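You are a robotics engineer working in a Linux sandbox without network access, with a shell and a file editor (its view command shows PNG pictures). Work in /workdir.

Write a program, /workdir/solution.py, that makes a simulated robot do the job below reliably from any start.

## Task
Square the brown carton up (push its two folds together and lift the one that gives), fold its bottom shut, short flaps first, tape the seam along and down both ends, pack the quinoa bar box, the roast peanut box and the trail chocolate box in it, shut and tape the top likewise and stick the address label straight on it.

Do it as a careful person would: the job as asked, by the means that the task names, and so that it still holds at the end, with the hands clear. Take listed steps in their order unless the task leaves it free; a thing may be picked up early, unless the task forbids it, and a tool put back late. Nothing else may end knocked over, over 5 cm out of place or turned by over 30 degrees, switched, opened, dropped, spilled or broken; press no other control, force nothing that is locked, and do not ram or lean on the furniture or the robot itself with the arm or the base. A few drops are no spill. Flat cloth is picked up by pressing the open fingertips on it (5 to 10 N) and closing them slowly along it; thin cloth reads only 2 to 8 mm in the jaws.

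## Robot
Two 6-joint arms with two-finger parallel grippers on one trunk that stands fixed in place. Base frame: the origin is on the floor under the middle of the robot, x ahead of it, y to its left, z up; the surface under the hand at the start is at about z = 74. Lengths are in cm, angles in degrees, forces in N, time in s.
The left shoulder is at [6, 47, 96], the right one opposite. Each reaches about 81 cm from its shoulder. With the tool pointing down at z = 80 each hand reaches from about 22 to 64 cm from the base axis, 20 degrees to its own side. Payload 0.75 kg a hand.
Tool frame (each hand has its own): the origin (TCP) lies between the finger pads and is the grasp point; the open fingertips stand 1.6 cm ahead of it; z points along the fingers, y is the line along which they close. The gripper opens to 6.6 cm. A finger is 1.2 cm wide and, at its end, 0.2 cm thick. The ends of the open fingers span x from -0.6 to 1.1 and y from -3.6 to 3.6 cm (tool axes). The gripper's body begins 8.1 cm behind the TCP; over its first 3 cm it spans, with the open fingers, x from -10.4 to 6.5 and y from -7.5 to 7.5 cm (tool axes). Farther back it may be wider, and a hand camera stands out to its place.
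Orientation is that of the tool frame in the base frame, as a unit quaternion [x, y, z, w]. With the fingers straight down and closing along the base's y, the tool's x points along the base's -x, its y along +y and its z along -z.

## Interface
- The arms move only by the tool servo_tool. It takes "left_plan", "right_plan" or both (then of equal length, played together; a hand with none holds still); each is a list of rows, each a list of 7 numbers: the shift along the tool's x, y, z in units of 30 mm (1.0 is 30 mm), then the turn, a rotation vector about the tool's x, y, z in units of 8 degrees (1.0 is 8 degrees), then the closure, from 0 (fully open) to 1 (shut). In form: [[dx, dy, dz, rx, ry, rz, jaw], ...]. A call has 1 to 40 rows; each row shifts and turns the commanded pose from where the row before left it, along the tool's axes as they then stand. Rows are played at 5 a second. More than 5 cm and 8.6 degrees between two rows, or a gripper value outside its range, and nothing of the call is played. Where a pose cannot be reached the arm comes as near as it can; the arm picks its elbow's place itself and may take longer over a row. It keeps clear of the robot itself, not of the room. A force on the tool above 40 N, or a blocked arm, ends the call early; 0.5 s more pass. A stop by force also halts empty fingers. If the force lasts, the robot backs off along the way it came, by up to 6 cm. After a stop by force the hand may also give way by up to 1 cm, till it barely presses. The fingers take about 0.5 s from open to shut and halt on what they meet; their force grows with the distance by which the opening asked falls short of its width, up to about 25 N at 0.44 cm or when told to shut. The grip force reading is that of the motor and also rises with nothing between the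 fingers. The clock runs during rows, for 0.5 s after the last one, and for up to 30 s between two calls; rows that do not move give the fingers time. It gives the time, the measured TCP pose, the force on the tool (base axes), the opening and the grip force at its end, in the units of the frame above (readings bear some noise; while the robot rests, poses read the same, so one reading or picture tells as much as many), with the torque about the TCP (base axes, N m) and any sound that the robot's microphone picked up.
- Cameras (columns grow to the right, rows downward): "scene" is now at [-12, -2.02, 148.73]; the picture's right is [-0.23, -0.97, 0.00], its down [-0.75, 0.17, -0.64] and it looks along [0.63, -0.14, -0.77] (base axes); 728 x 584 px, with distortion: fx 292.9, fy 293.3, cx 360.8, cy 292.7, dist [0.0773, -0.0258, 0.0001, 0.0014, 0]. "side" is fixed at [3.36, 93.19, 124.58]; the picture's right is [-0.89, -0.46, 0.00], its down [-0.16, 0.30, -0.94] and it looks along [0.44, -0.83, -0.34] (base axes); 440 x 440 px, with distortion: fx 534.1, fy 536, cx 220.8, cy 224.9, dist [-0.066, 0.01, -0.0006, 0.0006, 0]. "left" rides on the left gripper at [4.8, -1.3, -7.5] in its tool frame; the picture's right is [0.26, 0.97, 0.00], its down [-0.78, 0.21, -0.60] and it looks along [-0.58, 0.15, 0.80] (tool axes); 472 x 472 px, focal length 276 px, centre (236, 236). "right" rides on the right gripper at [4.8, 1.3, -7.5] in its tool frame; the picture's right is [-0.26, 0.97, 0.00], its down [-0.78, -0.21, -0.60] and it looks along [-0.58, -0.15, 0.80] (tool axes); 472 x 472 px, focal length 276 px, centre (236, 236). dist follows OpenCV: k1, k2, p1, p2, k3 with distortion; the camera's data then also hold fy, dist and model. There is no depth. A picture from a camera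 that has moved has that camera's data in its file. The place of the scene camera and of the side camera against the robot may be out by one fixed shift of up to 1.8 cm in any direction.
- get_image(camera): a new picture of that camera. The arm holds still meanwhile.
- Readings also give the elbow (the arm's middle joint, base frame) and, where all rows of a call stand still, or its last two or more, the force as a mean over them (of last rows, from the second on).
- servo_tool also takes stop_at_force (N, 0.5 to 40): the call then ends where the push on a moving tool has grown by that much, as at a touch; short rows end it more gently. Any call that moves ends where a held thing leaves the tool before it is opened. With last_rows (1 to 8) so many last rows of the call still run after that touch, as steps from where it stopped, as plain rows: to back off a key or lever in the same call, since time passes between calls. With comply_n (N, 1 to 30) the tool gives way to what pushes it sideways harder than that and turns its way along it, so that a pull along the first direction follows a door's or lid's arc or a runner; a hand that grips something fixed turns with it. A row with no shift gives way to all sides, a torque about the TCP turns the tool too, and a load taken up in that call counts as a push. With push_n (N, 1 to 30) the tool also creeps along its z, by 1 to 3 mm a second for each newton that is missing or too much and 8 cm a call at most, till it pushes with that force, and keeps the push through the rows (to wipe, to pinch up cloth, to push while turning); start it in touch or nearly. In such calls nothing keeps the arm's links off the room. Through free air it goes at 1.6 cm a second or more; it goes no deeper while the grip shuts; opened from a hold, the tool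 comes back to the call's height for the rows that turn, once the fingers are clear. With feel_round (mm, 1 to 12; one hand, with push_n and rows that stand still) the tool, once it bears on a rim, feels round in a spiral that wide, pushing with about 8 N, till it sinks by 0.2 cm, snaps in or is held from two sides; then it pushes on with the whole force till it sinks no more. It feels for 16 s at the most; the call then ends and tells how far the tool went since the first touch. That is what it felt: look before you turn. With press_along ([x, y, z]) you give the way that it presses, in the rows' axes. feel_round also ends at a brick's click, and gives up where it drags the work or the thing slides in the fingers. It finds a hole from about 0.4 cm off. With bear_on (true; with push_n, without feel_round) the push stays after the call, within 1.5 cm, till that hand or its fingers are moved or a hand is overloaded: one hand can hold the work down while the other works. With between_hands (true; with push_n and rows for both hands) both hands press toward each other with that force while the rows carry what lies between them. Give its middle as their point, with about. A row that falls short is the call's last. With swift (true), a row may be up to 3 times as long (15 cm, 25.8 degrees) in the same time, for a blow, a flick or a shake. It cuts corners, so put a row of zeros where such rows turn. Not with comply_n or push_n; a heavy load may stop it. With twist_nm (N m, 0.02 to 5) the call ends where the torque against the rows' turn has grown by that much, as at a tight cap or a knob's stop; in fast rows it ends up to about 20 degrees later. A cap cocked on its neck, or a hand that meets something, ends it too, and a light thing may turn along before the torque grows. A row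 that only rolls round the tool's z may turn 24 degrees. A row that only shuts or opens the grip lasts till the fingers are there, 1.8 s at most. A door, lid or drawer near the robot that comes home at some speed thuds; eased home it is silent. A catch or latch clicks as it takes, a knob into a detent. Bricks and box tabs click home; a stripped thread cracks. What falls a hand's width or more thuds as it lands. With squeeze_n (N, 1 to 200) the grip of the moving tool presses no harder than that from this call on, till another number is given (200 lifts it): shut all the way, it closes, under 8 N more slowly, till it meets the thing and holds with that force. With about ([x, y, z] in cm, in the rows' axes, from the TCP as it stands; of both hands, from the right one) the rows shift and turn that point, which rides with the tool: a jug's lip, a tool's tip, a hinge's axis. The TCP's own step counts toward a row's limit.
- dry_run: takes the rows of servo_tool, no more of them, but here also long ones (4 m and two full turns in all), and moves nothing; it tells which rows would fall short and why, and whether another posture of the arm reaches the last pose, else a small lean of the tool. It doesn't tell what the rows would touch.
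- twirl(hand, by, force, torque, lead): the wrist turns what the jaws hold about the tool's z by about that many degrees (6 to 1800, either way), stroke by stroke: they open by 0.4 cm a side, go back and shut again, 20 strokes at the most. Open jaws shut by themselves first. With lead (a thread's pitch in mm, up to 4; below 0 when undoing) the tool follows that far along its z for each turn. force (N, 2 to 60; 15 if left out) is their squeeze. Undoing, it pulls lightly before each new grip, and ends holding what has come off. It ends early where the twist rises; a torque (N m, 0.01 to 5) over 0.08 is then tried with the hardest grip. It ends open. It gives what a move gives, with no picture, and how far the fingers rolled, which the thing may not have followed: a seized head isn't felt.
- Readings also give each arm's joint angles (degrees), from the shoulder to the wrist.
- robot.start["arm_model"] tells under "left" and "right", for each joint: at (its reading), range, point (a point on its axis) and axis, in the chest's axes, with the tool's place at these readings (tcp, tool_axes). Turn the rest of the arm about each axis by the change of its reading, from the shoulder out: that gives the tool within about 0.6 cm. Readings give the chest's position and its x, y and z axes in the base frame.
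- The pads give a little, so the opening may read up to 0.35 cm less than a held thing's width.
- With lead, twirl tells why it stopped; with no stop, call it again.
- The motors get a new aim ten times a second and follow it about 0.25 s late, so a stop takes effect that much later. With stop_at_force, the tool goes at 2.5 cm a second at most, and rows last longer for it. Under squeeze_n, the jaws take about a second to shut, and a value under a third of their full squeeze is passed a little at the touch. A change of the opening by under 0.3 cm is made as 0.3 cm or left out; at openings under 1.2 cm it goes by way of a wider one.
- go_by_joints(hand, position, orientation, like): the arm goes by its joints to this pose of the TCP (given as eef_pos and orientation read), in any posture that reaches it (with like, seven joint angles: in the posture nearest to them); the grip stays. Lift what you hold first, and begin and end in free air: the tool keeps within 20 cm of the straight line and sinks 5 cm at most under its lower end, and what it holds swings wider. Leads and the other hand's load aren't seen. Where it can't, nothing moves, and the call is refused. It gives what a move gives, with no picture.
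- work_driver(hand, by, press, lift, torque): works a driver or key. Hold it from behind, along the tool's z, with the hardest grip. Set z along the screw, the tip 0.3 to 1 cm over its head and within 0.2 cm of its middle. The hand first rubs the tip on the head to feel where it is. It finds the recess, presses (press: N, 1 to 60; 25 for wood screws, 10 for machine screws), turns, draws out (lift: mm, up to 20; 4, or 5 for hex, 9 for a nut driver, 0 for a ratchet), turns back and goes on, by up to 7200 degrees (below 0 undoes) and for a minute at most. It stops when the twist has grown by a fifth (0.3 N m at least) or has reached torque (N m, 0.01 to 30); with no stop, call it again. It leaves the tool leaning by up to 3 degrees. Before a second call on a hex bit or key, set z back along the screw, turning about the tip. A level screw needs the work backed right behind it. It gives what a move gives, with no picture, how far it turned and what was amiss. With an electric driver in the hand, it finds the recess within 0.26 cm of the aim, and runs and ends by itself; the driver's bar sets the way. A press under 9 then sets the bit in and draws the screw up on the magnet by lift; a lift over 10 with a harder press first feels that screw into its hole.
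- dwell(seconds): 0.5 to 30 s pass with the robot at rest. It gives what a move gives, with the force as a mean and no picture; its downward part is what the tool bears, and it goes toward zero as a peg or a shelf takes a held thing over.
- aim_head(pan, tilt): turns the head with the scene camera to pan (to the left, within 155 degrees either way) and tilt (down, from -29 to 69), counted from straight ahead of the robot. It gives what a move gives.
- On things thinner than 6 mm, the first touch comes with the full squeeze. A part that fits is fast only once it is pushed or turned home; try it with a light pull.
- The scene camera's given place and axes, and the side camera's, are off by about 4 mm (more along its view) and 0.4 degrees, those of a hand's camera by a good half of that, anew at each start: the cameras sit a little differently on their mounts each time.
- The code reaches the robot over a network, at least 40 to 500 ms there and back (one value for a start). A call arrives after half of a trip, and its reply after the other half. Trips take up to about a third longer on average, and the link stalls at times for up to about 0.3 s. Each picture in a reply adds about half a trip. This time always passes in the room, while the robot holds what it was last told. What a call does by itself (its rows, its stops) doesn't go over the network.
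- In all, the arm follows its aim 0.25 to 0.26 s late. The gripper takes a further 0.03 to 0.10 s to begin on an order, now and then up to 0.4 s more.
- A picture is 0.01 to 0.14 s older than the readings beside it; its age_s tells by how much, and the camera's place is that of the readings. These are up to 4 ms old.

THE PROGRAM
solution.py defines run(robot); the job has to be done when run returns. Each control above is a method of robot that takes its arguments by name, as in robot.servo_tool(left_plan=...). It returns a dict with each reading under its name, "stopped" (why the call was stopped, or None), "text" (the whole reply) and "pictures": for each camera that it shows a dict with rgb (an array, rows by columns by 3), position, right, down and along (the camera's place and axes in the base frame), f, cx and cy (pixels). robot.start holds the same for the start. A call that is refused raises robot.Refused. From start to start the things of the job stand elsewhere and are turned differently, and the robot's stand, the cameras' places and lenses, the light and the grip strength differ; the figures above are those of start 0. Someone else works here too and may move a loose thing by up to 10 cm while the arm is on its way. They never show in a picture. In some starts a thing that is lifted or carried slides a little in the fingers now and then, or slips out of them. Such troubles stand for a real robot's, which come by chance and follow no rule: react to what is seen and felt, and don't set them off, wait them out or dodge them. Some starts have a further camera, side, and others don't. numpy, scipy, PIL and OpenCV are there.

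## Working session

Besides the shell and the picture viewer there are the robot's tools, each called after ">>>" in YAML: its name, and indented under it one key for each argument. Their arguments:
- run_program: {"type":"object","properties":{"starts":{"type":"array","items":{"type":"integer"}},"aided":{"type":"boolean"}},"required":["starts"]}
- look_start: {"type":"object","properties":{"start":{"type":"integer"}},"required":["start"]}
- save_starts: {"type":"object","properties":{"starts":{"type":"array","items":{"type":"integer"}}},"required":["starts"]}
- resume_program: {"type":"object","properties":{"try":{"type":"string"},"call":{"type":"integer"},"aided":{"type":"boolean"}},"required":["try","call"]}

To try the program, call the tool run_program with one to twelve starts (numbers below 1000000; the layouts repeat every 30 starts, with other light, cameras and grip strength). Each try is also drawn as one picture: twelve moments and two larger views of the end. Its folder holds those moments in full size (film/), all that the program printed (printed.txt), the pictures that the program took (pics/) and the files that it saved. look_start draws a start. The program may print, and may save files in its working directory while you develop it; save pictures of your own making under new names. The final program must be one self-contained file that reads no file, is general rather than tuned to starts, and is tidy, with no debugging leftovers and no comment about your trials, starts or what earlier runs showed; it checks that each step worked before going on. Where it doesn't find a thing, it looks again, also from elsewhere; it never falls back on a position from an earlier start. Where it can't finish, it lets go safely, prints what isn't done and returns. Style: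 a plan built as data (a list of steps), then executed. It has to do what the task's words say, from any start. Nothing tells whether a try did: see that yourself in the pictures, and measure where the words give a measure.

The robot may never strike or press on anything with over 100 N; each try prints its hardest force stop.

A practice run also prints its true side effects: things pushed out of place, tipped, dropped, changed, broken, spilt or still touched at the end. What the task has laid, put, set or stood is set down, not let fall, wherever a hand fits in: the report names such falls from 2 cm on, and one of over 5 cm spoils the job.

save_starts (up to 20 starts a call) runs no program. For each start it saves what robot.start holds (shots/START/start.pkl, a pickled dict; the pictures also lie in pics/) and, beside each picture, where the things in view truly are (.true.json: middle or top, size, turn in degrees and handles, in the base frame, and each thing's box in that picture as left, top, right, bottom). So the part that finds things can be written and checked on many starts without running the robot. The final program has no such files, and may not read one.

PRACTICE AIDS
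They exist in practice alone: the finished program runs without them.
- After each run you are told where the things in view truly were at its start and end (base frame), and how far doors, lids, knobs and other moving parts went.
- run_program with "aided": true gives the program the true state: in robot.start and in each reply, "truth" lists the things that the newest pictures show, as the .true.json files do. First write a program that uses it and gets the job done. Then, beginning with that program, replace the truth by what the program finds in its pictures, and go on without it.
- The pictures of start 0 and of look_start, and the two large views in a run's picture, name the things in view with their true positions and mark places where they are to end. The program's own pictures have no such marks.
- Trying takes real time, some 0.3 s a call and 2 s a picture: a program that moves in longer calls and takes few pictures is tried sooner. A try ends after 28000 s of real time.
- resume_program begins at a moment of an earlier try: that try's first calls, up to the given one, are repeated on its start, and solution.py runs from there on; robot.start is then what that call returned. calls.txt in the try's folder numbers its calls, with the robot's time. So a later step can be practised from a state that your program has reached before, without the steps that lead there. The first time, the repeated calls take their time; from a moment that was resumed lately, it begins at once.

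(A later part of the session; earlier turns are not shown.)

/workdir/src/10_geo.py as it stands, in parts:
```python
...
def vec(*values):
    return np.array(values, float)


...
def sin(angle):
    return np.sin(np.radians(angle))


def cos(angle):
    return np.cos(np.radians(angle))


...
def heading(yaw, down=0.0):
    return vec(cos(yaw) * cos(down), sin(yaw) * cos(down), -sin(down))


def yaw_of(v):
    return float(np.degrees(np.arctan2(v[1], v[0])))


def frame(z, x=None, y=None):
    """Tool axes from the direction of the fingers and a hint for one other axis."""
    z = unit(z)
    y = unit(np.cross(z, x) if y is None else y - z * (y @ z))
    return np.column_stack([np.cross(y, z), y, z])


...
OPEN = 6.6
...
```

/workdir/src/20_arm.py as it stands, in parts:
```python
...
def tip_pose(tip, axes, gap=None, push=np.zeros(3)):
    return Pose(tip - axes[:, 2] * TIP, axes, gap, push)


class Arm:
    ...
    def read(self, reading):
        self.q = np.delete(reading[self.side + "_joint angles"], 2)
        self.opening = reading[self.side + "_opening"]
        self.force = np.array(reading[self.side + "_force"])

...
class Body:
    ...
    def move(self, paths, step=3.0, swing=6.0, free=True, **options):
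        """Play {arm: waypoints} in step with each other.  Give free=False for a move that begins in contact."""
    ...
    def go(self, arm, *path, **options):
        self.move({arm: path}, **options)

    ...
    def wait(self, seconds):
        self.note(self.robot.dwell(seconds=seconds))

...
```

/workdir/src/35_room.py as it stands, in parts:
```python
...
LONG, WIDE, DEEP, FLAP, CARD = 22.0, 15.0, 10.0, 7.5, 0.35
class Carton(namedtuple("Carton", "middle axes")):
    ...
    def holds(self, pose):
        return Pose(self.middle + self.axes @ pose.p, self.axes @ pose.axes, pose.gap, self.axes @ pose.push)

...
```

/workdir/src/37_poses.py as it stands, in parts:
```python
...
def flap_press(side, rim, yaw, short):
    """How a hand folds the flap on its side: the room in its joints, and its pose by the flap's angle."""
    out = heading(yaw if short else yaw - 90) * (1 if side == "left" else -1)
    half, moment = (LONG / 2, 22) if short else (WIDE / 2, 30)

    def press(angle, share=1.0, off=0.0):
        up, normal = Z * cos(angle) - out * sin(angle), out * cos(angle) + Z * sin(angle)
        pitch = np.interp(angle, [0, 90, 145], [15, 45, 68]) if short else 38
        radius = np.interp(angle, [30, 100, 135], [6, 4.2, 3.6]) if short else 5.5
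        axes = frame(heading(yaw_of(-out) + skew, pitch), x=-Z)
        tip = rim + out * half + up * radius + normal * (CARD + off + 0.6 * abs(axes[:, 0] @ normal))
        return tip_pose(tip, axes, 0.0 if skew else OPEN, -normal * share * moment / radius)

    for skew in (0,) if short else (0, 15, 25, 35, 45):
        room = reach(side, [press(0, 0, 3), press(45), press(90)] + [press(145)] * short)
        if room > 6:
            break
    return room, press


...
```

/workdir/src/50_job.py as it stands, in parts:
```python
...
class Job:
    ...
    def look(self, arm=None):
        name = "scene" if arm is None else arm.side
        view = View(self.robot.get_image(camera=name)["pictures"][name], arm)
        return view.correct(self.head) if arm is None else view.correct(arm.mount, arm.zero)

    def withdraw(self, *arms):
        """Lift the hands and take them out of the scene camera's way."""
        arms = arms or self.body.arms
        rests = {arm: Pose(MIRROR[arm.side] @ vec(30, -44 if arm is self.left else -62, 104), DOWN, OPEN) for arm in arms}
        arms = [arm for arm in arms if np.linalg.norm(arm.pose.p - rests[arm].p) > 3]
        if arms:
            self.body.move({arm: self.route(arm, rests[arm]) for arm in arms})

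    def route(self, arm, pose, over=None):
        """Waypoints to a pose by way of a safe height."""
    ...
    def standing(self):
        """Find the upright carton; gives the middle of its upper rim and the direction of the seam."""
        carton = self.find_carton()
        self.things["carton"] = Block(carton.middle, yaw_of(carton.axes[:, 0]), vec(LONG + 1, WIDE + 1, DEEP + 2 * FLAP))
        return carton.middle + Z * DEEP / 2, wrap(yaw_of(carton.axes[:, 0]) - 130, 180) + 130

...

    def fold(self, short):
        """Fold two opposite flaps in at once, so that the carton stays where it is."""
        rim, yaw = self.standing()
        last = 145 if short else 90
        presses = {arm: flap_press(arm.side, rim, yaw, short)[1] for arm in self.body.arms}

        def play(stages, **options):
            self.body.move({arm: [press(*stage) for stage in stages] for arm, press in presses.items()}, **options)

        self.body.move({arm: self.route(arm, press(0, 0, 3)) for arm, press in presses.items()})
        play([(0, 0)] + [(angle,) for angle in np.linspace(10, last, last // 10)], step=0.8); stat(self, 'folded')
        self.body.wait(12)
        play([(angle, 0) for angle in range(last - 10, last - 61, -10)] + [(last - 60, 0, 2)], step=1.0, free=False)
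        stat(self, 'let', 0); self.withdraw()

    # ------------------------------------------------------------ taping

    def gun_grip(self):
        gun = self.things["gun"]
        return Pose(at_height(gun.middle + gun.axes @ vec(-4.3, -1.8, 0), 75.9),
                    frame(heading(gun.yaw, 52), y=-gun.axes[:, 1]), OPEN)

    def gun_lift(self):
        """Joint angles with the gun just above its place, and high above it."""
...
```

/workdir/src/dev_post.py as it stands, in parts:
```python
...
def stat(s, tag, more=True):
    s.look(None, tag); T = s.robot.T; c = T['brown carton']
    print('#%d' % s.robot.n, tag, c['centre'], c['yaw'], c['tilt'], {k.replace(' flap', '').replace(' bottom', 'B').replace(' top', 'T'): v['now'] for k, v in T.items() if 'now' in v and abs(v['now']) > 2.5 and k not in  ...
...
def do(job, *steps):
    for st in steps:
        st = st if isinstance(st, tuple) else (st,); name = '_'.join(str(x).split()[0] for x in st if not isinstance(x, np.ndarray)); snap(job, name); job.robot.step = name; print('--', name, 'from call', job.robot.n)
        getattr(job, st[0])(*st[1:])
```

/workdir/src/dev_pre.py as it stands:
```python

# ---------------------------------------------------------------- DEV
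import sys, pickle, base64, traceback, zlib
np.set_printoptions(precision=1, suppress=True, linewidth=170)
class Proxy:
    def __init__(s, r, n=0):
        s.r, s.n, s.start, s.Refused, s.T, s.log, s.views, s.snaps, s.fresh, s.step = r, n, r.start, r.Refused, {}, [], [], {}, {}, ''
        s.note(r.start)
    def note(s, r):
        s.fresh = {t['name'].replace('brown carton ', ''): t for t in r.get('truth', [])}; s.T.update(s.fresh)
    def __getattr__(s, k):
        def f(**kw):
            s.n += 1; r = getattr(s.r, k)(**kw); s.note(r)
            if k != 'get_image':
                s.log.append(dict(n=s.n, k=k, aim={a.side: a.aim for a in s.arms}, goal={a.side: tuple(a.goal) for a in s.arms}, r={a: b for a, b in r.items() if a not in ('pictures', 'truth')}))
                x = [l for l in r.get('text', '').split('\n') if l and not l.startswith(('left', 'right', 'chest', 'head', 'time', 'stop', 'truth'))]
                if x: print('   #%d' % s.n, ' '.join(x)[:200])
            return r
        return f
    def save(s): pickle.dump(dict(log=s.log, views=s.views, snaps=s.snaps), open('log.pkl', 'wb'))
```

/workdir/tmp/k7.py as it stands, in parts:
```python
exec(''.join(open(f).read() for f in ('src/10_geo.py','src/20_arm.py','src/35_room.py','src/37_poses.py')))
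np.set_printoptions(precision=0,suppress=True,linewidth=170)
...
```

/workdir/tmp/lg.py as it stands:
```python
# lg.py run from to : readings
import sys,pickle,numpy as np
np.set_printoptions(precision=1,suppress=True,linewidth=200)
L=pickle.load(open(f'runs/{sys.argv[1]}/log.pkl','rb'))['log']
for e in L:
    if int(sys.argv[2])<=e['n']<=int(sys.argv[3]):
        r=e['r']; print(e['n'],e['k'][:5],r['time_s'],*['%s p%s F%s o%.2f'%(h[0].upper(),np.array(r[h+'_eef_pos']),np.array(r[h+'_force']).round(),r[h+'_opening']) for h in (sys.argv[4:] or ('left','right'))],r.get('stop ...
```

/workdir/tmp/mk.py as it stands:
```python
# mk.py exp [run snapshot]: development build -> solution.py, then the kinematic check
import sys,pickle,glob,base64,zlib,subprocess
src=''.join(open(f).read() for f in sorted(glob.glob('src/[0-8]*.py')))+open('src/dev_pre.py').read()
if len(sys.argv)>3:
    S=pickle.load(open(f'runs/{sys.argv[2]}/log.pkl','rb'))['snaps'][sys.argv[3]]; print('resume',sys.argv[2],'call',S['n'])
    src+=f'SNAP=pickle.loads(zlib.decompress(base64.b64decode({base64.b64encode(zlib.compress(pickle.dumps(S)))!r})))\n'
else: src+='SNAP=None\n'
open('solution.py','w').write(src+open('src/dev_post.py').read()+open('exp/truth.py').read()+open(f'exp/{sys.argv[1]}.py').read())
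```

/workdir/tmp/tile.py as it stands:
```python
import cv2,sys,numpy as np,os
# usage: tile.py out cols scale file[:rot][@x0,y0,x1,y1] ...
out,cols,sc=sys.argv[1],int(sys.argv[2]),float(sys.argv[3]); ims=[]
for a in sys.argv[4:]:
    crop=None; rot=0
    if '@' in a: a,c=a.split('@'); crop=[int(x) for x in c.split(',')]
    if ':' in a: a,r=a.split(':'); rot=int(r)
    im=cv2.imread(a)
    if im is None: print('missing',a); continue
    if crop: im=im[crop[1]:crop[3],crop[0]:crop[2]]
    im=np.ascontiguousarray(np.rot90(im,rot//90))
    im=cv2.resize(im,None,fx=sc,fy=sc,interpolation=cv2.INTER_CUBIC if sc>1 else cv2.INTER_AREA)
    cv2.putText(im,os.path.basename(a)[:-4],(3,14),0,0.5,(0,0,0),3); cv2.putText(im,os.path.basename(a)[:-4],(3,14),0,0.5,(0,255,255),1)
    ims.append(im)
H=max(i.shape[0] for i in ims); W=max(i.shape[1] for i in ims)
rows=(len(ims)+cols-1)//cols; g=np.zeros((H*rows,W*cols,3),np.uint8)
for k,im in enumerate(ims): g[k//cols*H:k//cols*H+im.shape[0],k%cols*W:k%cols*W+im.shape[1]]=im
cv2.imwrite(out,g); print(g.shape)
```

View /workdir/tmp/a.png

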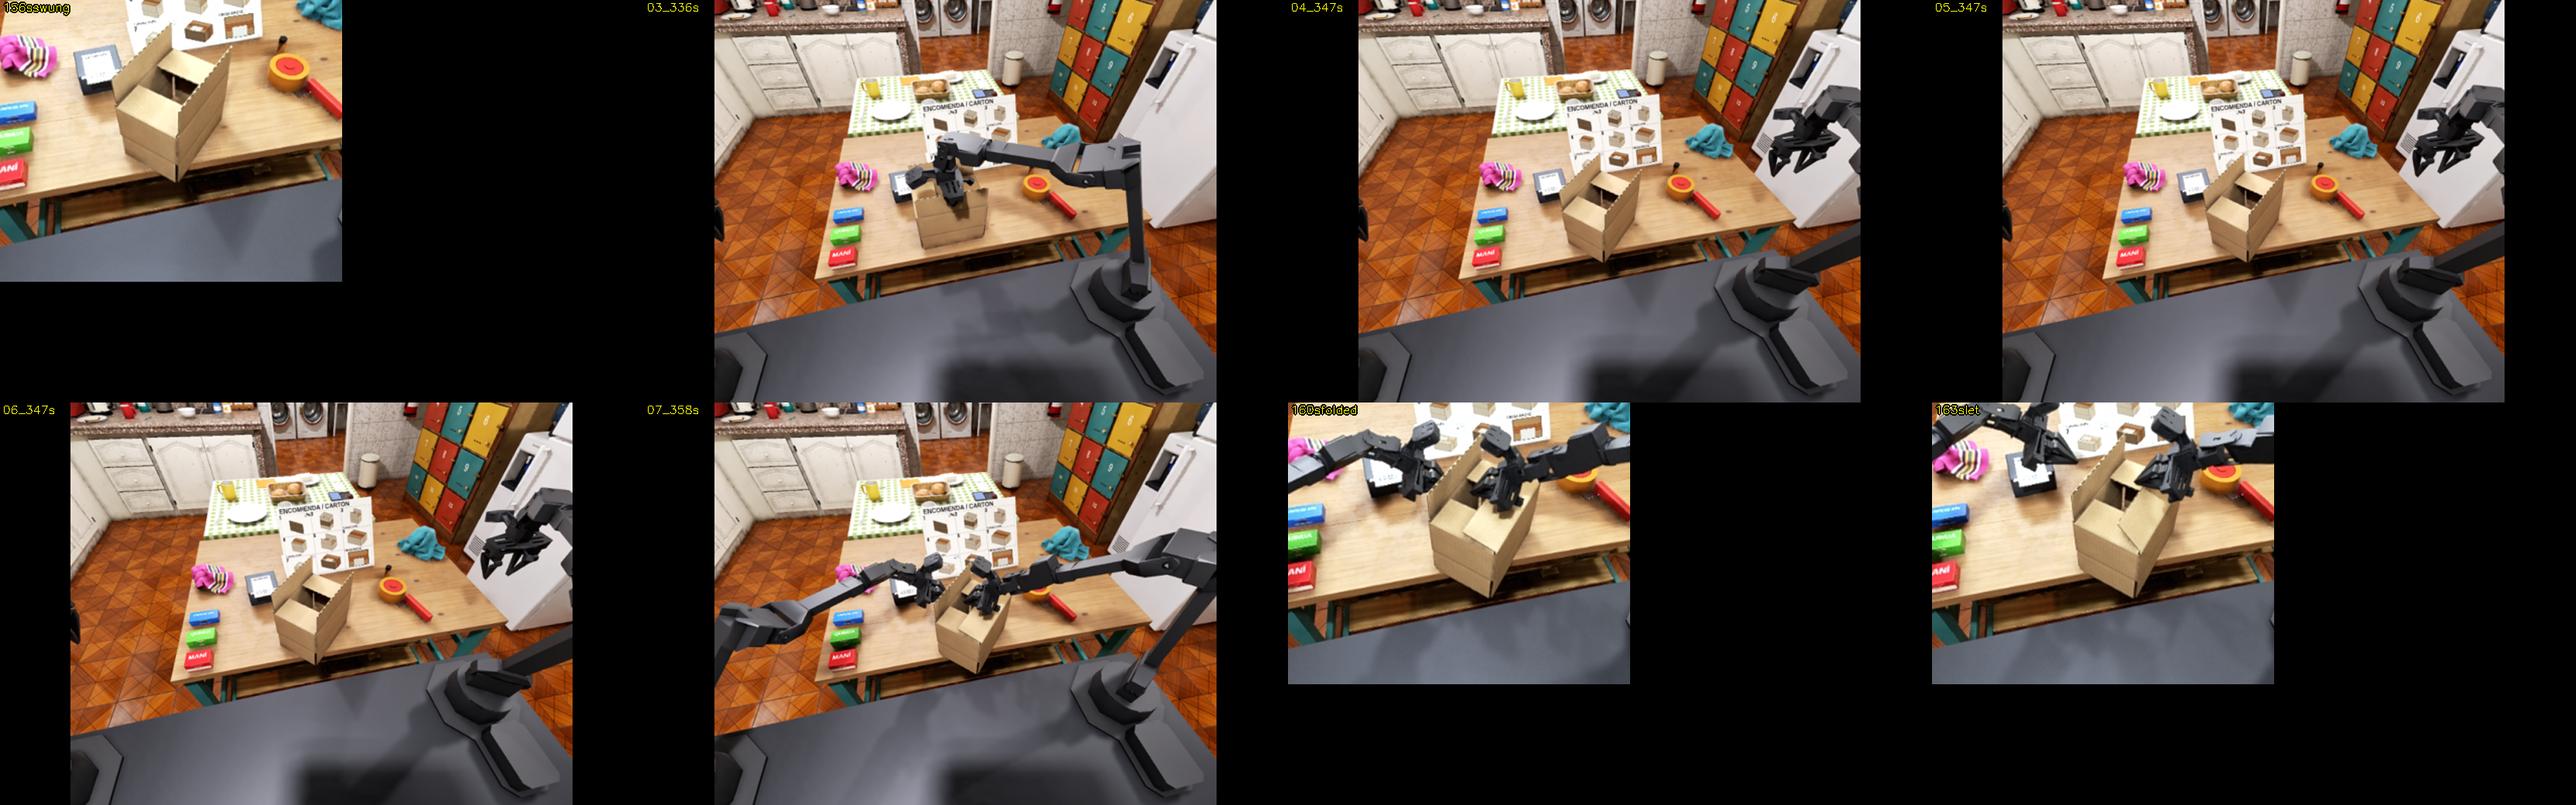

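```bash
cd /workdir && python3 - <<'E'
s=open('src/37_poses.py').read()
i=s.index('    def press(angle'); j=s.index('    for skew in (0,) if')
s=s[:i]+'''    def press(angle, share=1.0, off=0.0, low=0.0):
        up, normal = Z * cos(angle) - out * sin(angle), out * cos(angle) + Z * sin(angle)
        pitch = np.interp(angle, [0, 90, 145], [15, 45, 68] if short else [22, 38, 38])
        radius = np.interp(angle, [30, 100, 135], [6, 4.2, 3.6]) if short else 5.5
        axes = frame(heading(yaw_of(-out) + skew, pitch), x=-Z)
        tip = rim + out * half + up * (radius - low) + normal * (CARD + off + 0.6 * abs(axes[:, 0] @ normal))
        return tip_pose(tip, axes, 0.0 if skew else OPEN, -normal * share * moment / radius)

'''+s[j:]
s=s.replace("[press(0, 0, 3), press(45), press(90)]","[press(0, 0, 3), press(0, 0, 0, 4.5), press(45), press(90)]")
open('src/37_poses.py','w').write(s)
s=open('src/50_job.py').read()
i=s.index('    def fold(self, short):'); j=s.index('    # ------------------------------------------------------------ taping')
s=s[:i]+'''    def fold(self, short):
        """Fold two opposite flaps in: the right one against the left hand, then the left one while the right hand holds."""
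        body, (rim, yaw) = self.body, self.standing()
        left, right = (flap_press(arm.side, rim, yaw, short)[1] for arm in body.arms)
        angles, last = range(10, 91, 10), 145 if short else 90

        def both(stages, **options):
            body.move({self.left: [left(*stage) for stage in stages], self.right: [right(*stage) for stage in stages]}, **options)

        body.move({self.left: self.route(self.left, left(0, 0, 3, 4.5)), self.right: self.route(self.right, right(0, 0, 3))})
        body.move({self.left: [left(0, 0, 0, 4.5)] + [left(0, cos(angle), 0, 4.5) for angle in angles],
                   self.right: [right(0, 0)] + [right(angle) for angle in angles] + [right(90, 1 if short else 2)]}, step=0.8); stat(self, 'one')
        body.go(self.left, left(0, 0, 1.2, 4.5), left(0, 0, 1.2), left(0, 0), *map(left, angles), step=0.8, free=False); stat(self, 'two')
        both([(angle,) for angle in np.linspace(90, last, 7)], step=0.8, free=False); stat(self, 'folded')
        body.wait(12)
        both([(angle, 0) for angle in range(last - 10, last - 61, -10)] + [(last - 60, 0, 2)], step=1.0, free=False)
        stat(self, 'let', 0); self.withdraw()

'''+s[j:]
open('src/50_job.py','w').write(s)
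E
python3 tmp/k7.py | cut -c1-120
cat > exp/f7.py <<'E'
def dev(job):
    do(job, ('fold', True), ('swing', vec(42, -12, 0), 136), ('fold', False), 'take_gun')
E
python3 tmp/mk.py f7 028_start3 end && python3 tmp/fake.py
```

```text
42 -9 91.6 132:--[15. 15. 33. 17.] 138:(-30, 0)[14. 11. 33. 14.] 144:(-15, 0)[12. 18. 31. 11.]
42 -9 84.4 132:--[ 8.  9. 23.  7.] 138:(-45, 0)[ 7.  7. 26. 15.] 144:(-30, 0)[13. 12. 26. 14.]
42 -12 91.6 132:(-60, 0)[10.  7. 28. 18.] 138:(-30, 0)[16. 14. 26. 16.] 144:(-15, 0)[14. 21. 23. 14.]
42 -12 84.4 132:(-60, 0)[11.  8. 23.  9.] 138:(-45, 0)[10.  6. 22.  8.] 144:(-30, 0)[ 9. 11. 20. 15.]
42 -15 91.6 132:(-60, 0)[11. 11. 14. -6.] 138:(-30, 0)[ 8. 18.  9. 15.] 144:(-15, 0)[14.  8.  0. 14.]
42 -15 84.4 132:(-60, 0)[ 6.  8. 17.  9.] 138:(-45, 0)[11.  6. 15.  9.] 144:(-30, 0)[ 9. 11. 13.  7.]
36.5 -12 91.6 132:(-75, 0)[13. 13. 33. 14.] 138:(-75, 0)[12.  9. 32. 10.] 144:(-45, 0)[18. 17. 30. 23.]
36.5 -12 84.4 132:(-75, 0)[ 6.  7. 25. 15.] 138:(-60, 0)[13. 11. 27. 14.] 144:(-45, 0)[12.  9. 25.  7.]
36.5 -15 91.6 132:(-75, 0)[16. 15. 27. 15.] 138:(-60, 0)[13. 13. 24. 12.] 144:(-45, 0)[10. 19. 19.  9.]
36.5 -15 84.4 132:(-60, 0)[ 9.  6. 22.  6.] 138:(-60, 0)[ 8. 10. 21. 14.] 144:(-45, 0)[13.  8. 19. 13.]
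36.5 -18 91.6 132:(-75, 0)[15. 10.  9. 12.] 138:(-60, 0)[13. 13.  1. 11.] 144:(-45, 0)[ 10.   7. -13.   9.]
36.5 -18 84.4 132:(-60, 0)[10.  5. 15.  7.] 138:(-60, 0)[ 8.  9. 13. 14.] 144:(-45, 0)[ 6.  8. 10. 13.]
resume 028_start3 call 138
kinematics ok
```

>>> resume_program:
  try: "028_start3"
  call: 138
  aided: true

```text
start 3: the program ran to its end; ended at 370 s after 27 calls; force stops 0; side effects: parcel is still touched; parcel back bottom is still touched; picture: runs/041_start3/film.png
truly, at the start (base frame, cm): brown carton middle [51.4, -16.3, 74.2], turned -88.0 degrees; quinoa bar box middle [41.2, 2.2, 75.9], turned -38.0 degrees; brown carton inside top [46.9, -16.4, 81.8], turned -88.0 degrees; roast peanut box middle [41.7, 12.8, 76.0], turned -13.0 degrees; trail chocolate box middle [53.0, 5.4, 75.5], turned -83.0 degrees; address label middle [62.7, 4.5, 81.5], turned -84.0 degrees; brown carton back wall middle [51.9, -31.2, 75.1], turned to 178.0 degrees (shut 90.0, open 0.0); brown carton back bottom flap middle [43.0, -31.5, 75.1], turned to 0.0 degrees (shut 90.0, open 0.0); brown carton right bottom flap middle [43.5, -35.0, 74.4], turned to -0.0 degrees (shut 90.0, open 0.0); brown carton back top flap middle [60.7, -31.0, 75.1], turned to 0.0 degrees (shut 90.0, open 0.0); red tape gun middle [51.3, -49.6, 76.9], turned 15.0 degrees; brown carton front bottom flap middle [42.5, -16.5, 74.2], turned to 0.0 degrees (shut 90.0, open 0.0); brown carton left wall middle [51.3, -12.8, 74.8], turned to 2.0 degrees (shut 90.0, open 0.0); brown carton left bottom flap middle [42.8, -13.0, 74.8], turned to 0.0 degrees (shut 90.0, open 0.0); brown carton front top flap middle [60.3, -16.0, 74.2], turned to 0.0 degrees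 (shut 90.0, open 0.0); brown carton left top flap middle [59.8, -12.5, 74.8], turned to 0.0 degrees (shut 90.0, open 0.0)
truly, at the end (base frame, cm): brown carton middle [40.8, -14.3, 86.6], turned -47.0 degrees; quinoa bar box middle [46.2, 27.0, 75.9], turned -90.0 degrees; brown carton inside top [46.4, -9.0, 91.2], turned -47.0 degrees; roast peanut box middle [36.9, 26.8, 76.0], turned -90.0 degrees; trail chocolate box middle [56.0, 27.2, 75.5], turned -90.0 degrees; address label middle [62.7, 4.5, 81.5], turned -84.0 degrees; brown carton back bottom flap middle [52.1, -4.2, 95.6], turned to 2.7 degrees (shut 90.0, open 0.0); brown carton front bottom flap middle [40.8, -14.3, 95.5], turned to 1.5 degrees (shut 90.0, open 0.0); brown carton back wall middle [52.2, -4.0, 86.8], turned to 91.4 degrees (shut 90.0, open 0.0); brown carton left bottom flap middle [40.1, -2.4, 94.7], turned to 29.3 degrees (shut 90.0, open 0.0); brown carton right bottom flap middle [51.8, -14.7, 92.8], turned to 68.4 degrees (shut 90.0, open 0.0); brown carton front top flap middle [40.8, -14.3, 77.8], turned to -0.6 degrees (shut 90.0, open 0.0); brown carton left wall middle [38.9, -1.0, 86.7], turned to 88.6 degrees (shut 90.0, open 0.0); brown carton right wall middle [54.2, -17.3, 86.7], turned to 88.6 degrees (shut 90.0, open 0.0); brown carton back top flap middle [52.2, -4.1, 77.9], turned to 1.8 degrees (shut 90.0, open 0.0); brown carton left top flap middle [38.9, -0.9, 78.2], turned to 0.0 degrees (shut 90.0, open 0.0)
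truly, parts that move: brown carton back wall turns from 90 (shut) to 0 (open) degrees: 178 at the start, 90.1 to 178 on the way, 91.4 at the end; brown carton back bottom flap turns from 90 (shut) to 0 (open) degrees: 0 at the start, -0.3 to 2.7 on the way, 2.7 at the end; brown carton right bottom flap turns from 90 (shut) to 0 (open) degrees: -0 at the start, -0 to 114.5 on the way, 68.4 at the end; brown carton back top flap turns from 90 (shut) to 0 (open) degrees: 0 at the start, 0 to 1.8 on the way, 1.8 at the end; brown carton front bottom flap turns from 90 (shut) to 0 (open) degrees: 0 at the start, -0.7 to 1.5 on the way, 1.5 at the end; brown carton left wall turns from 90 (shut) to 0 (open) degrees: 2 at the start, 2 to 89.9 on the way, 88.6 at the end; brown carton left bottom flap turns from 90 (shut) to 0 (open) degrees: 0 at the start, 0 to 53 on the way, 29.3 at the end; brown carton front top flap turns from 90 (shut) to 0 (open) degrees: 0 at the start, -7.2 to 0.5 on the way, -0.6 at the end
-- fold_True from call 138
#142 one [36.3, -9.6, 86.9] -88.0 90 {'rightB': 90.9, 'left wall': 89.9} L tip[43.7  2.  93.1] lag[-0.1  0.2  0. ] F[-1.  0.  2.] R tip[ 44.1 -15.6  92.3] lag[ 0.1 -0.3  0.1] F[-2. -0.  4.]
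#144 two [37.0, -11.0, 86.6] -90.0 90 {'rightB': 91.3, 'left wall': 87.4, 'leftB': 50.0} L tip[44.9 -2.6 93.7] lag[-1.1 -0.3 -1.3] F[-1.  3. 12.] R tip[ 44.5 -16.3  92.1] lag[-0.3  0.4  0.2] F[-3. -3.  6.]
#146 folded [38.0, -11.0, 86.6] -90.0 90 {'rightB': 114.2, 'left wall': 87.3, 'leftB': 53.0, 'frontT': -7.1} L tip[45.9 -0.3 91.9] lag[-2.2 -0.9 -2.7] F[-4.  5. 19.] R tip[ 45.9 -19.4  90.9] lag[-1.6  1.9 -1.7] F[-5. -8. 22.]
#149 let [36.5, -13.4, 86.6] -88.0 90 {'rightB': 68.5, 'left wall': 87.4, 'leftB': 29.4} 
-- swing_136 from call 150
#155 pinched [36.2, -13.5, 86.6] -88.0 90 {'rightB': 68.4, 'left wall': 87.3, 'leftB': 29.4} L tip[ 29.8  44.1 102.7] lag[ 0.2 -0.1 -0.3] F[ 3. -0.  1.] R tip[ 36.4 -13.8  94.9] lag[-0.   0.1  0.3] F[-1. -2.  1.]
0.27
#160 swung [36.4, -17.7, 86.6] -44.0 90 {'rightB': 68.4, 'left wall': 87.2, 'leftB': 29.3} 
-- fold_False from call 160
#164 one [40.7, -14.3, 86.6] -45.0 90 {'rightB': 68.3, 'left wall': 87.8, 'leftB': 29.3} L tip[51.8 -3.3 92.4] lag[-4.1 -3.3  0.2] F[ 6.  5. -1.] R tip[ 40.2 -14.3  91.6] lag[0.4 0.4 0.8] F[-6. -6. 14.]
>> #165 Trouble('the move was stopped: stopped in row 15 (left hand): the arm was blocked; the commanded pose is now the measured one') [('fold', 760), ('go', 238), ('move', 235)] raise Trouble("the move was stopped: " + reply["stopped"]) L tip[52.  -3.8 97. ] lag[0. 0. 0.] F[ 4. -3.  0.] R tip[ 40.2 -14.4  91.6] lag[0.4 0.5 0.8] F[-0. -1. -0.]
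end at call 165
```

```bash
cd /workdir/runs/041_start3 && B=@220,220,440,420; python3 ../../tmp/tile.py ../../tmp/a.png 4 2.1 139s.png$B 142sone.png$B 144stwo.png$B 146sfolded.png$B; grep -h "folded\|let" ../03[0-4]_start3/printed.txt | cut -c1-250
```

```text
(420, 1848, 3)
#142 folded [36.4, -9.7, 86.6] -88.0 90 {'rightB': 145.8, 'left wall': 91.1, 'leftB': 147.0} L tip[44.4 -0.9 89.5] lag[-0.7 -0.2 -0.3] F[-4.  1.  3.] R tip[ 44.7 -17.7  89.3] lag[-0.4  0.2 -0.1] F[-5.  0.  4.]
#145 let [36.2, -9.7, 86.6] -88.0 90 {'rightB': 88.5, 'left wall': 90.3, 'leftB': 89.1} 
#160 folded [39.0, -19.8, 86.6] -18.0 90 {'backB': 90.3, 'rightB': 90.0, 'frontB': 90.3, 'left wall': 88.4, 'leftB': 90.0, 'frontT': 2.6} L tip[ 41.9 -11.   92.7] lag[ 0.2  0.3 -0.2] F[-6.  6.  8.] R tip[ 41.1 -14.3  92.7] lag[-0.2 -0.1 -0.3] F[-3. -
#163 let [39.0, -19.7, 86.6] -18.0 90 {'backB': 53.1, 'rightB': 88.4, 'frontB': 53.1, 'left wall': 88.3, 'leftB': 89.0} 
```

View /workdir/tmp/a.png

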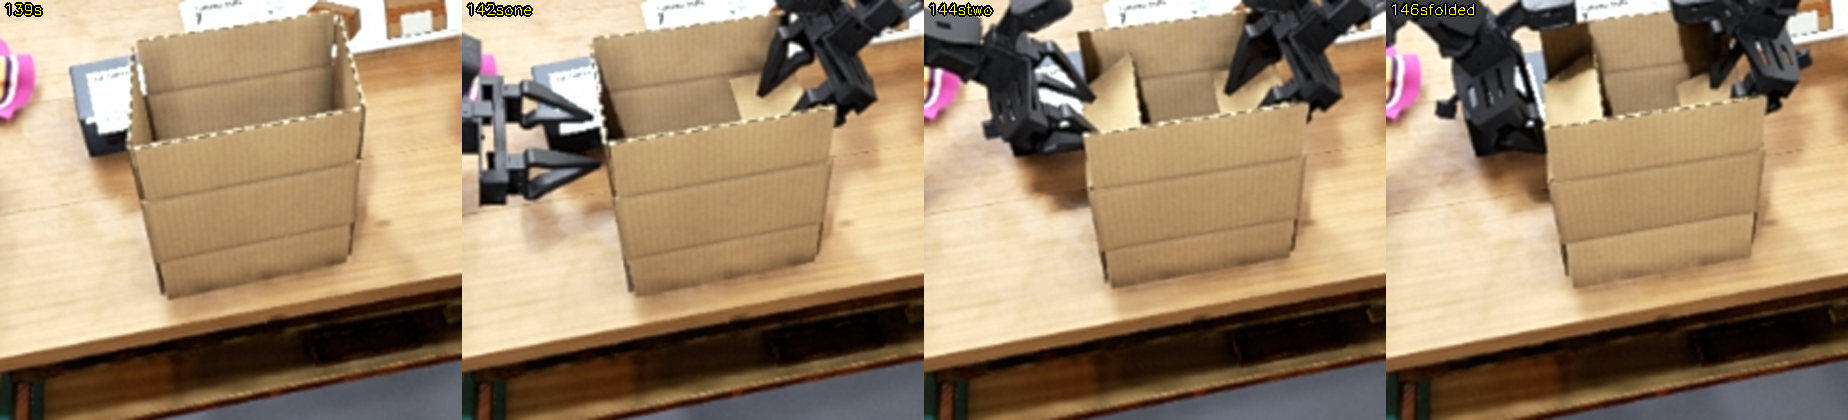

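```bash
cd /workdir && python3 - <<'E'
s=open('src/37_poses.py').read()
i=s.index('    def press(angle'); j=s.index('    for skew in (0,) if')
s=s[:i]+'''    def press(angle, share=1.0, off=0.0, backing=False):
        up, normal = Z * cos(angle) - out * sin(angle), out * cos(angle) + Z * sin(angle)
        pitch = np.interp(angle, [0, 90, 145], [15, 45, 68] if short else [22, 38, 38])
        radius = np.interp(angle, [30, 100, 135], [6, 4.2, 3.6]) if short else 5.5
        axes = frame(heading(yaw_of(-out) + skew, pitch), x=-Z)
        tip = rim + out * half + up * (-1.2 if backing else radius) + normal * (CARD + off + 0.6 * abs(axes[:, 0] @ normal))
        push = normal + Z * (0 if backing else 0.4 * max(cos(angle), 0))
        return tip_pose(tip, axes, 0.0 if skew else OPEN, -push * share * moment / radius)

'''+s[j:]
s=s.replace("press(0, 0, 0, 4.5)","press(0, 0, 0, True)")
open('src/37_poses.py','w').write(s)
s=open('src/50_job.py').read()
i=s.index('    def fold(self, short):'); j=s.index('    # ------------------------------------------------------------ taping')
s=s[:i]+'''    def fold(self, short):
        """Break the creases of two opposite flaps, each against the other hand, then hold both folded till they set."""
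        body, (rim, yaw) = self.body, self.standing()
        presses = {arm: flap_press(arm.side, rim, yaw, short)[1] for arm in body.arms}
        last = 145 if short else 90
        folding = [(0, 0, 2), (0, 0)] + [(angle,) for angle in range(10, 81, 10)] + [(65, 0.5), (45, 0), (35, 0, 1.5)]
        backing = [(0, 0, 2, True), (0, 0, 0, True)] + [(0, cos(angle), 0, True) for angle in range(10, 81, 10)]
        backing += [(0, 0.1, 0, True), (0, 0, 0, True), (0, 0, 2, True)]

        def play(left, right, **options):
            body.move({arm: [press(*stage) for stage in stages] for (arm, press), stages in zip(presses.items(), (left, right))},
                      step=0.8, **options)

        body.move({arm: self.route(arm, presses[arm](0, 0, 3, arm is self.left)) for arm in body.arms})
        play(backing, folding); stat(self, 'one')
        play([(0, 0, 2)] + folding, [(0, 0, 2)] + backing); stat(self, 'two')
        both = [(30, 0, 1), (40, 0)] + [(angle, min(1, (angle - 40) / 40)) for angle in np.linspace(50, last, last // 12)]
        play([(35, 0, 1.5)] + both, [(0, 0, 2)] + both); stat(self, 'folded')
        body.wait(12)
        both = [(angle, 0) for angle in range(last - 10, last - 61, -10)] + [(last - 60, 0, 2)]
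        play(both, both, free=False)
        stat(self, 'let', 0); self.withdraw()

'''+s[j:]
open('src/50_job.py','w').write(s)
E
python3 tmp/k7.py | cut -c1-120
python3 tmp/mk.py f7 028_start3 end && python3 tmp/fake.py
```

```text
42 -9 91.6 132:--[13. 12. 33. 17.] 138:(-30, 0)[12.  9. 33. 14.] 144:(-15, 0)[10. 15. 31. 11.]
42 -9 84.4 132:--[12. 11. 23.  7.] 138:(-45, 0)[11.  9. 26. 15.] 144:(-30, 0)[10.  8. 26. 14.]
42 -12 91.6 132:(-60, 0)[ 8. 13. 28. 18.] 138:(-30, 0)[15. 10. 26. 16.] 144:(-15, 0)[14. 16. 23. 14.]
42 -12 84.4 132:(-60, 0)[ 8. 10. 23.  9.] 138:(-45, 0)[ 7.  8. 22.  8.] 144:(-30, 0)[ 7.  7. 20. 15.]
42 -15 91.6 132:(-60, 0)[11. 14. 14. -6.] 138:(-30, 0)[ 8. 12.  9. 15.] 144:(-15, 0)[14. 17.  0. 14.]
42 -15 84.4 132:(-60, 0)[ 4.  9. 17.  9.] 138:(-45, 0)[ 9.  8. 15.  9.] 144:(-30, 0)[ 9.  6. 13.  7.]
36.5 -12 91.6 132:(-75, 0)[11.  6. 33. 14.] 138:(-75, 0)[10. 12. 32. 10.] 144:(-45, 0)[17. 10. 30. 23.]
36.5 -12 84.4 132:(-75, 0)[11.  2. 25. 15.] 138:(-60, 0)[10.  6. 27. 14.] 144:(-45, 0)[ 9. 10. 25.  7.]
36.5 -15 91.6 132:(-75, 0)[15.  8. 27. 15.] 138:(-60, 0)[13. 13. 24. 12.] 144:(-45, 0)[10. 11. 19.  9.]
36.5 -15 84.4 132:(-60, 0)[ 7.  1. 22.  6.] 138:(-60, 0)[12.  5. 21. 14.] 144:(-45, 0)[11.  9. 19. 13.]
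36.5 -18 91.6 132:(-75, 0)[15. 10.  9. 12.] 138:(-60, 0)[13.  8.  1. 11.] 144:(-45, 0)[ 10.  12. -13.   9.]
36.5 -18 84.4 132:(-60, 0)[ 8. -0. 15.  7.] 138:(-60, 0)[ 8.  4. 13. 14.] 144:(-45, 0)[ 6.  8. 10. 13.]
resume 028_start3 call 138
kinematics ok
```

>>> resume_program:
  try: "028_start3"
  call: 138
  aided: true

```text
start 3: the program ran to its end; ended at 395 s after 31 calls; force stops 0; side effects: parcel back bottom is still touched; parcel front bottom is still touched; picture: runs/042_start3/film.png
truly, at the start (base frame, cm): brown carton middle [51.4, -16.3, 74.2], turned -88.0 degrees; quinoa bar box middle [41.2, 2.2, 75.9], turned -38.0 degrees; brown carton inside top [46.9, -16.4, 81.8], turned -88.0 degrees; roast peanut box middle [41.7, 12.8, 76.0], turned -13.0 degrees; trail chocolate box middle [53.0, 5.4, 75.5], turned -83.0 degrees; address label middle [62.7, 4.5, 81.5], turned -84.0 degrees; brown carton back wall middle [51.9, -31.2, 75.1], turned to 178.0 degrees (shut 90.0, open 0.0); brown carton back bottom flap middle [43.0, -31.5, 75.1], turned to 0.0 degrees (shut 90.0, open 0.0); brown carton right bottom flap middle [43.5, -35.0, 74.4], turned to -0.0 degrees (shut 90.0, open 0.0); brown carton back top flap middle [60.7, -31.0, 75.1], turned to 0.0 degrees (shut 90.0, open 0.0); red tape gun middle [51.3, -49.6, 76.9], turned 15.0 degrees; brown carton front bottom flap middle [42.5, -16.5, 74.2], turned to 0.0 degrees (shut 90.0, open 0.0); brown carton left wall middle [51.3, -12.8, 74.8], turned to 2.0 degrees (shut 90.0, open 0.0); brown carton left bottom flap middle [42.8, -13.0, 74.8], turned to 0.0 degrees (shut 90.0, open 0.0); brown carton front top flap middle [60.3, -16.0, 74.2], turned to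 0.0 degrees (shut 90.0, open 0.0); brown carton left top flap middle [59.8, -12.5, 74.8], turned to 0.0 degrees (shut 90.0, open 0.0)
truly, at the end (base frame, cm): brown carton middle [39.1, -14.1, 86.6], turned -49.0 degrees; quinoa bar box middle [46.2, 27.0, 75.9], turned -90.0 degrees; brown carton inside top [44.9, -9.1, 91.1], turned -49.0 degrees; roast peanut box middle [36.9, 26.8, 76.0], turned -90.0 degrees; trail chocolate box middle [56.0, 27.2, 75.5], turned -90.0 degrees; address label middle [62.7, 4.5, 81.5], turned -84.0 degrees; brown carton back bottom flap middle [50.5, -4.1, 95.5], turned to 2.6 degrees (shut 90.0, open 0.0); brown carton front bottom flap middle [39.2, -14.0, 95.5], turned to 2.2 degrees (shut 90.0, open 0.0); brown carton back wall middle [50.6, -3.9, 86.6], turned to 89.4 degrees (shut 90.0, open 0.0); brown carton left bottom flap middle [40.0, -3.4, 92.1], turned to 78.6 degrees (shut 90.0, open 0.0); brown carton right bottom flap middle [50.1, -15.2, 93.6], turned to 53.1 degrees (shut 90.0, open 0.0); brown carton right wall middle [52.2, -17.5, 86.6], turned to 90.6 degrees (shut 90.0, open 0.0); brown carton front top flap middle [39.1, -14.1, 77.8], turned to -0.2 degrees (shut 90.0, open 0.0); brown carton left wall middle [37.5, -0.6, 86.6], turned to 90.6 degrees (shut 90.0, open 0.0); brown carton back top flap middle [50.5, -4.0, 77.8], turned to 1.9 degrees (shut 90.0, open 0.0); brown carton right top flap middle [52.1, -17.5, 78.2], turned to 0.1 degrees (shut 90.0, open 0.0)
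truly, parts that move: brown carton back wall turns from 90 (shut) to 0 (open) degrees: 178 at the start, 89.4 to 178 on the way, 89.4 at the end; brown carton back bottom flap turns from 90 (shut) to 0 (open) degrees: 0 at the start, -11.5 to 2.6 on the way, 2.6 at the end; brown carton right bottom flap turns from 90 (shut) to 0 (open) degrees: -0 at the start, -0 to 90.5 on the way, 53.1 at the end; brown carton back top flap turns from 90 (shut) to 0 (open) degrees: 0 at the start, 0 to 1.9 on the way, 1.9 at the end; brown carton front bottom flap turns from 90 (shut) to 0 (open) degrees: 0 at the start, -3.5 to 2.2 on the way, 2.2 at the end; brown carton left wall turns from 90 (shut) to 0 (open) degrees: 2 at the start, 2 to 90.6 on the way, 90.6 at the end; brown carton left bottom flap turns from 90 (shut) to 0 (open) degrees: 0 at the start, 0 to 134.3 on the way, 78.6 at the end; brown carton front top flap turns from 90 (shut) to 0 (open) degrees: 0 at the start, -1.4 to 1.1 on the way, -0.2 at the end
-- fold_True from call 138
#142 one [36.4, -9.3, 86.6] -87.0 90 {'rightB': 35.0, 'left wall': 89.2} L tip[43.4  4.  90.1] lag[0.2 0.2 0.3] F[ 4. -3. -2.] R tip[ 44.3 -18.5  97.5] lag[ 0.1 -0.  -0. ] F[ 4.  1. -1.]
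#145 two [34.9, -10.7, 86.6] -78.0 90 {'backB': -3.8, 'rightB': 34.8, 'left wall': 80.4, 'leftB': 14.5} L tip[43.8 -0.1 97.6] lag[-0.2 -0.  -0. ] F[ 4. -4. -1.] R tip[ 44.3 -22.8  90.1] lag[ 0.2 -0.1  0.3] F[ 3.  2. -2.]
#147 folded [35.7, -11.5, 86.6] -78.0 90 {'backB': -11.5, 'rightB': 90.4, 'left wall': 87.4, 'leftB': 81.3} L tip[44.7 -1.4 92.1] lag[-1.   0.2 -2.9] F[-2. -1. 17.] R tip[ 44.9 -17.2  91.9] lag[-0.6 -0.3 -2.7] F[-6.  1. 26.]
#150 let [35.5, -11.7, 86.6] -78.0 90 {'backB': -6.0, 'rightB': 63.8, 'left wall': 88.8, 'leftB': 78.9} 
-- swing_136 from call 151
#156 pinched [35.2, -11.8, 86.6] -78.0 90 {'backB': -6.0, 'rightB': 53.2, 'left wall': 88.7, 'leftB': 78.9} L tip[ 29.8  44.2 102.5] lag[ 0.2 -0.2 -0.1] F[ 3. -0.  2.] R tip[ 35.3 -11.8  94.6] lag[ 0.1 -0.   0.2] F[-1. -2.  1.]
0.28
#161 swung [36.2, -17.6, 86.6] -44.0 90 {'backB': -6.0, 'rightB': 53.1, 'left wall': 88.5, 'leftB': 78.7} 
-- fold_False from call 161
#165 one [38.0, -16.4, 86.6] -46.0 90 {'backB': -6.0, 'rightB': 53.0, 'left wall': 87.5, 'leftB': 78.5} L tip[48.7 -5.  90.4] lag[-0.1 -0.  -0. ] F[-6.  4.  0.] R tip[ 37.5 -16.5  97.4] lag[ 0.1  0.  -0.2] F[ 3.  4. -1.]
#168 two [36.8, -16.9, 85.9] -45.0 69 {'backB': -3.8, 'rightB': 53.0, 'left wall': 87.4, 'leftB': 78.5} L tip[45.6 -8.1 96.8] lag[0.2 0.2 0.4] F[ 0.  0. -2.] R tip[ 34.6 -19.4  90.4] lag[ 0. -0.  0.] F[ 2.  1. -2.]
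>> #169 Trouble('the move was stopped: stopped in row 24 (left hand): the arm was blocked (hand on something outside); the commanded pose is now the measured one') [('fold', 766), ('play', 759), ('move', 235)] raise Trouble("the move was stopped: " + reply["stopped"]) L tip[51.3 -4.7 95.2] lag[0. 0. 0.] F[ 8. -4. -2.] R tip[ 38.8 -14.5  93.1] lag[0. 0. 0.] F[ 3.  2. -1.]
end at call 169
```

```bash
cd /workdir/runs/042_start3 && B=@220,220,440,420; python3 ../../tmp/tile.py ../../tmp/a.png 4 2.1 142sone.png$B 145stwo.png$B 147sfolded.png$B 150slet.png$B; cd /workdir; python3 tmp/lg.py 042_start3 140 147; python3 tmp/mk.py f7 028_start3 end >/dev/null; grep -n "def fold" -A22 runs/034_start3/solution.py | head -30
```

```text
(420, 1848, 3)
140 servo 300.9 L p[42.5  6.5 90.7] F[ 1. -1.  1.] o6.60 R p[ 44.3 -24.9  97.8] F[ 1. -0.  1.] o6.60 
141 servo 306.7 L p[42.5  5.5 90.5] F[ 4. -3. -2.] o6.60 R p[ 44.  -19.6  97.8] F[ 4.  1. -1.] o6.60 
143 servo 315.4 L p[43.5 -0.  96.1] F[ 5. -2. -2.] o6.60 R p[ 44.6 -22.8  90.3] F[-2. -4.  2.] o6.59 
144 servo 316.8 L p[43.   1.4 97.9] F[ 4. -4. -1.] o6.60 R p[ 43.9 -23.9  90.1] F[ 3.  2. -2.] o6.60 
146 servo 323.9 L p[44.5  0.  93. ] F[-2. -1. 17.] o6.53 R p[ 44.7 -17.4  93.2] F[-6.  1. 26.] o6.60 
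706:    def fold(self, short):
707-        """Fold two opposite flaps in at once, so that the carton stays where it is."""
708-        rim, yaw = self.standing()
709-        out = heading(yaw if short else yaw - 90)
710-        outs, half, moment = {self.left: out, self.right: -out}, (LONG if short else WIDE) / 2, 22 if short else 30
711-
712-        def press(arm, angle, share=1.0, off=0.0):
713-            up, normal = Z * cos(angle) - outs[arm] * sin(angle), outs[arm] * cos(angle) + Z * sin(angle)
714-            pitch = np.interp(angle, [0, 90, 145], [15, 45 if short else 35, 68])
715-            radius = np.interp(angle, [30, 100, 135], [6, 4.2, 3.6]) if short else 5.5
716-            axes = frame(-outs[arm] * cos(pitch) - Z * sin(pitch), x=-Z)
717-            tip = rim + outs[arm] * half + up * radius + normal * (CARD + off + 0.6 * abs(axes[:, 0] @ normal))
718-            return tip_pose(tip, axes, OPEN, -normal * share * moment / radius)
719-
720-        def play(stages, **options):
721-            self.body.move({arm: [press(arm, *stage) for stage in stages] for arm in outs}, **options)
722-
723-        last = 145 if short else 90
724-        self.body.move({arm: self.route(arm, press(arm, 0, 0, 3)) for arm in outs})
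725-        play([(0, 0)] + [(angle,) for angle in np.linspace(10, last, last // 10)], step=0.8); stat(self, 'folded')
726-        self.body.wait(12)
727-        play([(angle, 0) for angle in range(last - 10, last - 61, -10)] + [(last - 60, 0, 2)], step=1.0, free=False)
728-        stat(self, 'let', 0); self.withdraw()
```

View /workdir/tmp/a.png

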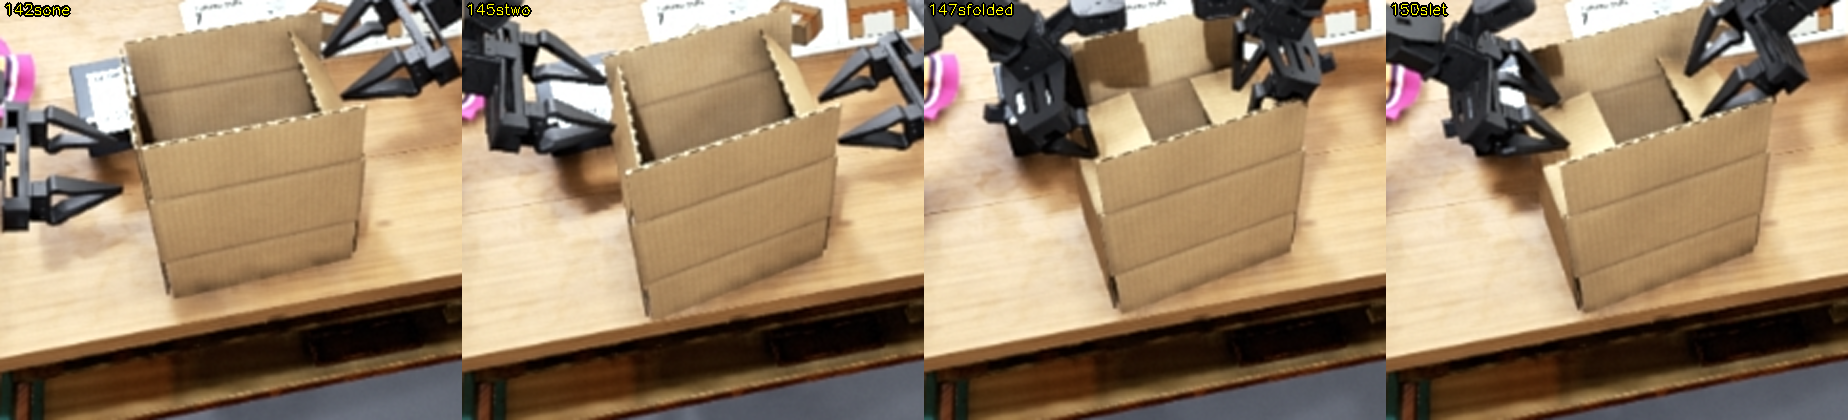

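```bash
cd /workdir && cat > exp/f8.py <<'E'
def st2(job, tag):
    job.look(None, tag); T = job.robot.T; c = T['brown carton']
    print(tag, c['centre'], c['yaw'], c['tilt'], [T[k]['now'] for k in ('left wall', 'left bottom flap', 'right bottom flap', 'front bottom flap', 'back bottom flap')], *['%s lag%s F%s' % (a.side[0].upper(), a.lag, a.force.round()) for a in job.body.arms])
def dev(job):
    body, (rim, yaw) = job.body, job.standing(); short = True; st2(job, 's')
    presses = {arm: flap_press(arm.side, rim, yaw, short)[1] for arm in body.arms}
    folding = [(0, 0, 2), (0, 0)] + [(angle,) for angle in range(10, 81, 10)] + [(65, 0.5), (45, 0), (35, 0, 1.5)]
    backing = [(0, 0, 2, True), (0, 0, 0, True)] + [(0, cos(angle), 0, True) for angle in range(10, 81, 10)]
    backing += [(0, 0.1, 0, True), (0, 0, 0, True), (0, 0, 2, True)]
    def play(left, right, **options):
        body.move({arm: [press(*stage) for stage in stages] for (arm, press), stages in zip(presses.items(), (left, right))}, step=0.8, **options)
    body.move({arm: job.route(arm, presses[arm](0, 0, 3, arm is job.left)) for arm in body.arms})
    play(backing, folding); st2(job, 'one')
    play([(0, 0, 2)], [(0, 0, 2)])
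    for a, b in list(zip(folding, backing))[:10]:
        play([a], [b], free=False); st2(job, 'a%d' % a[0])
E
python3 tmp/mk.py f8 028_start3 end && python3 tmp/fake.py
```

```text
resume 028_start3 call 138
kinematics ok
```

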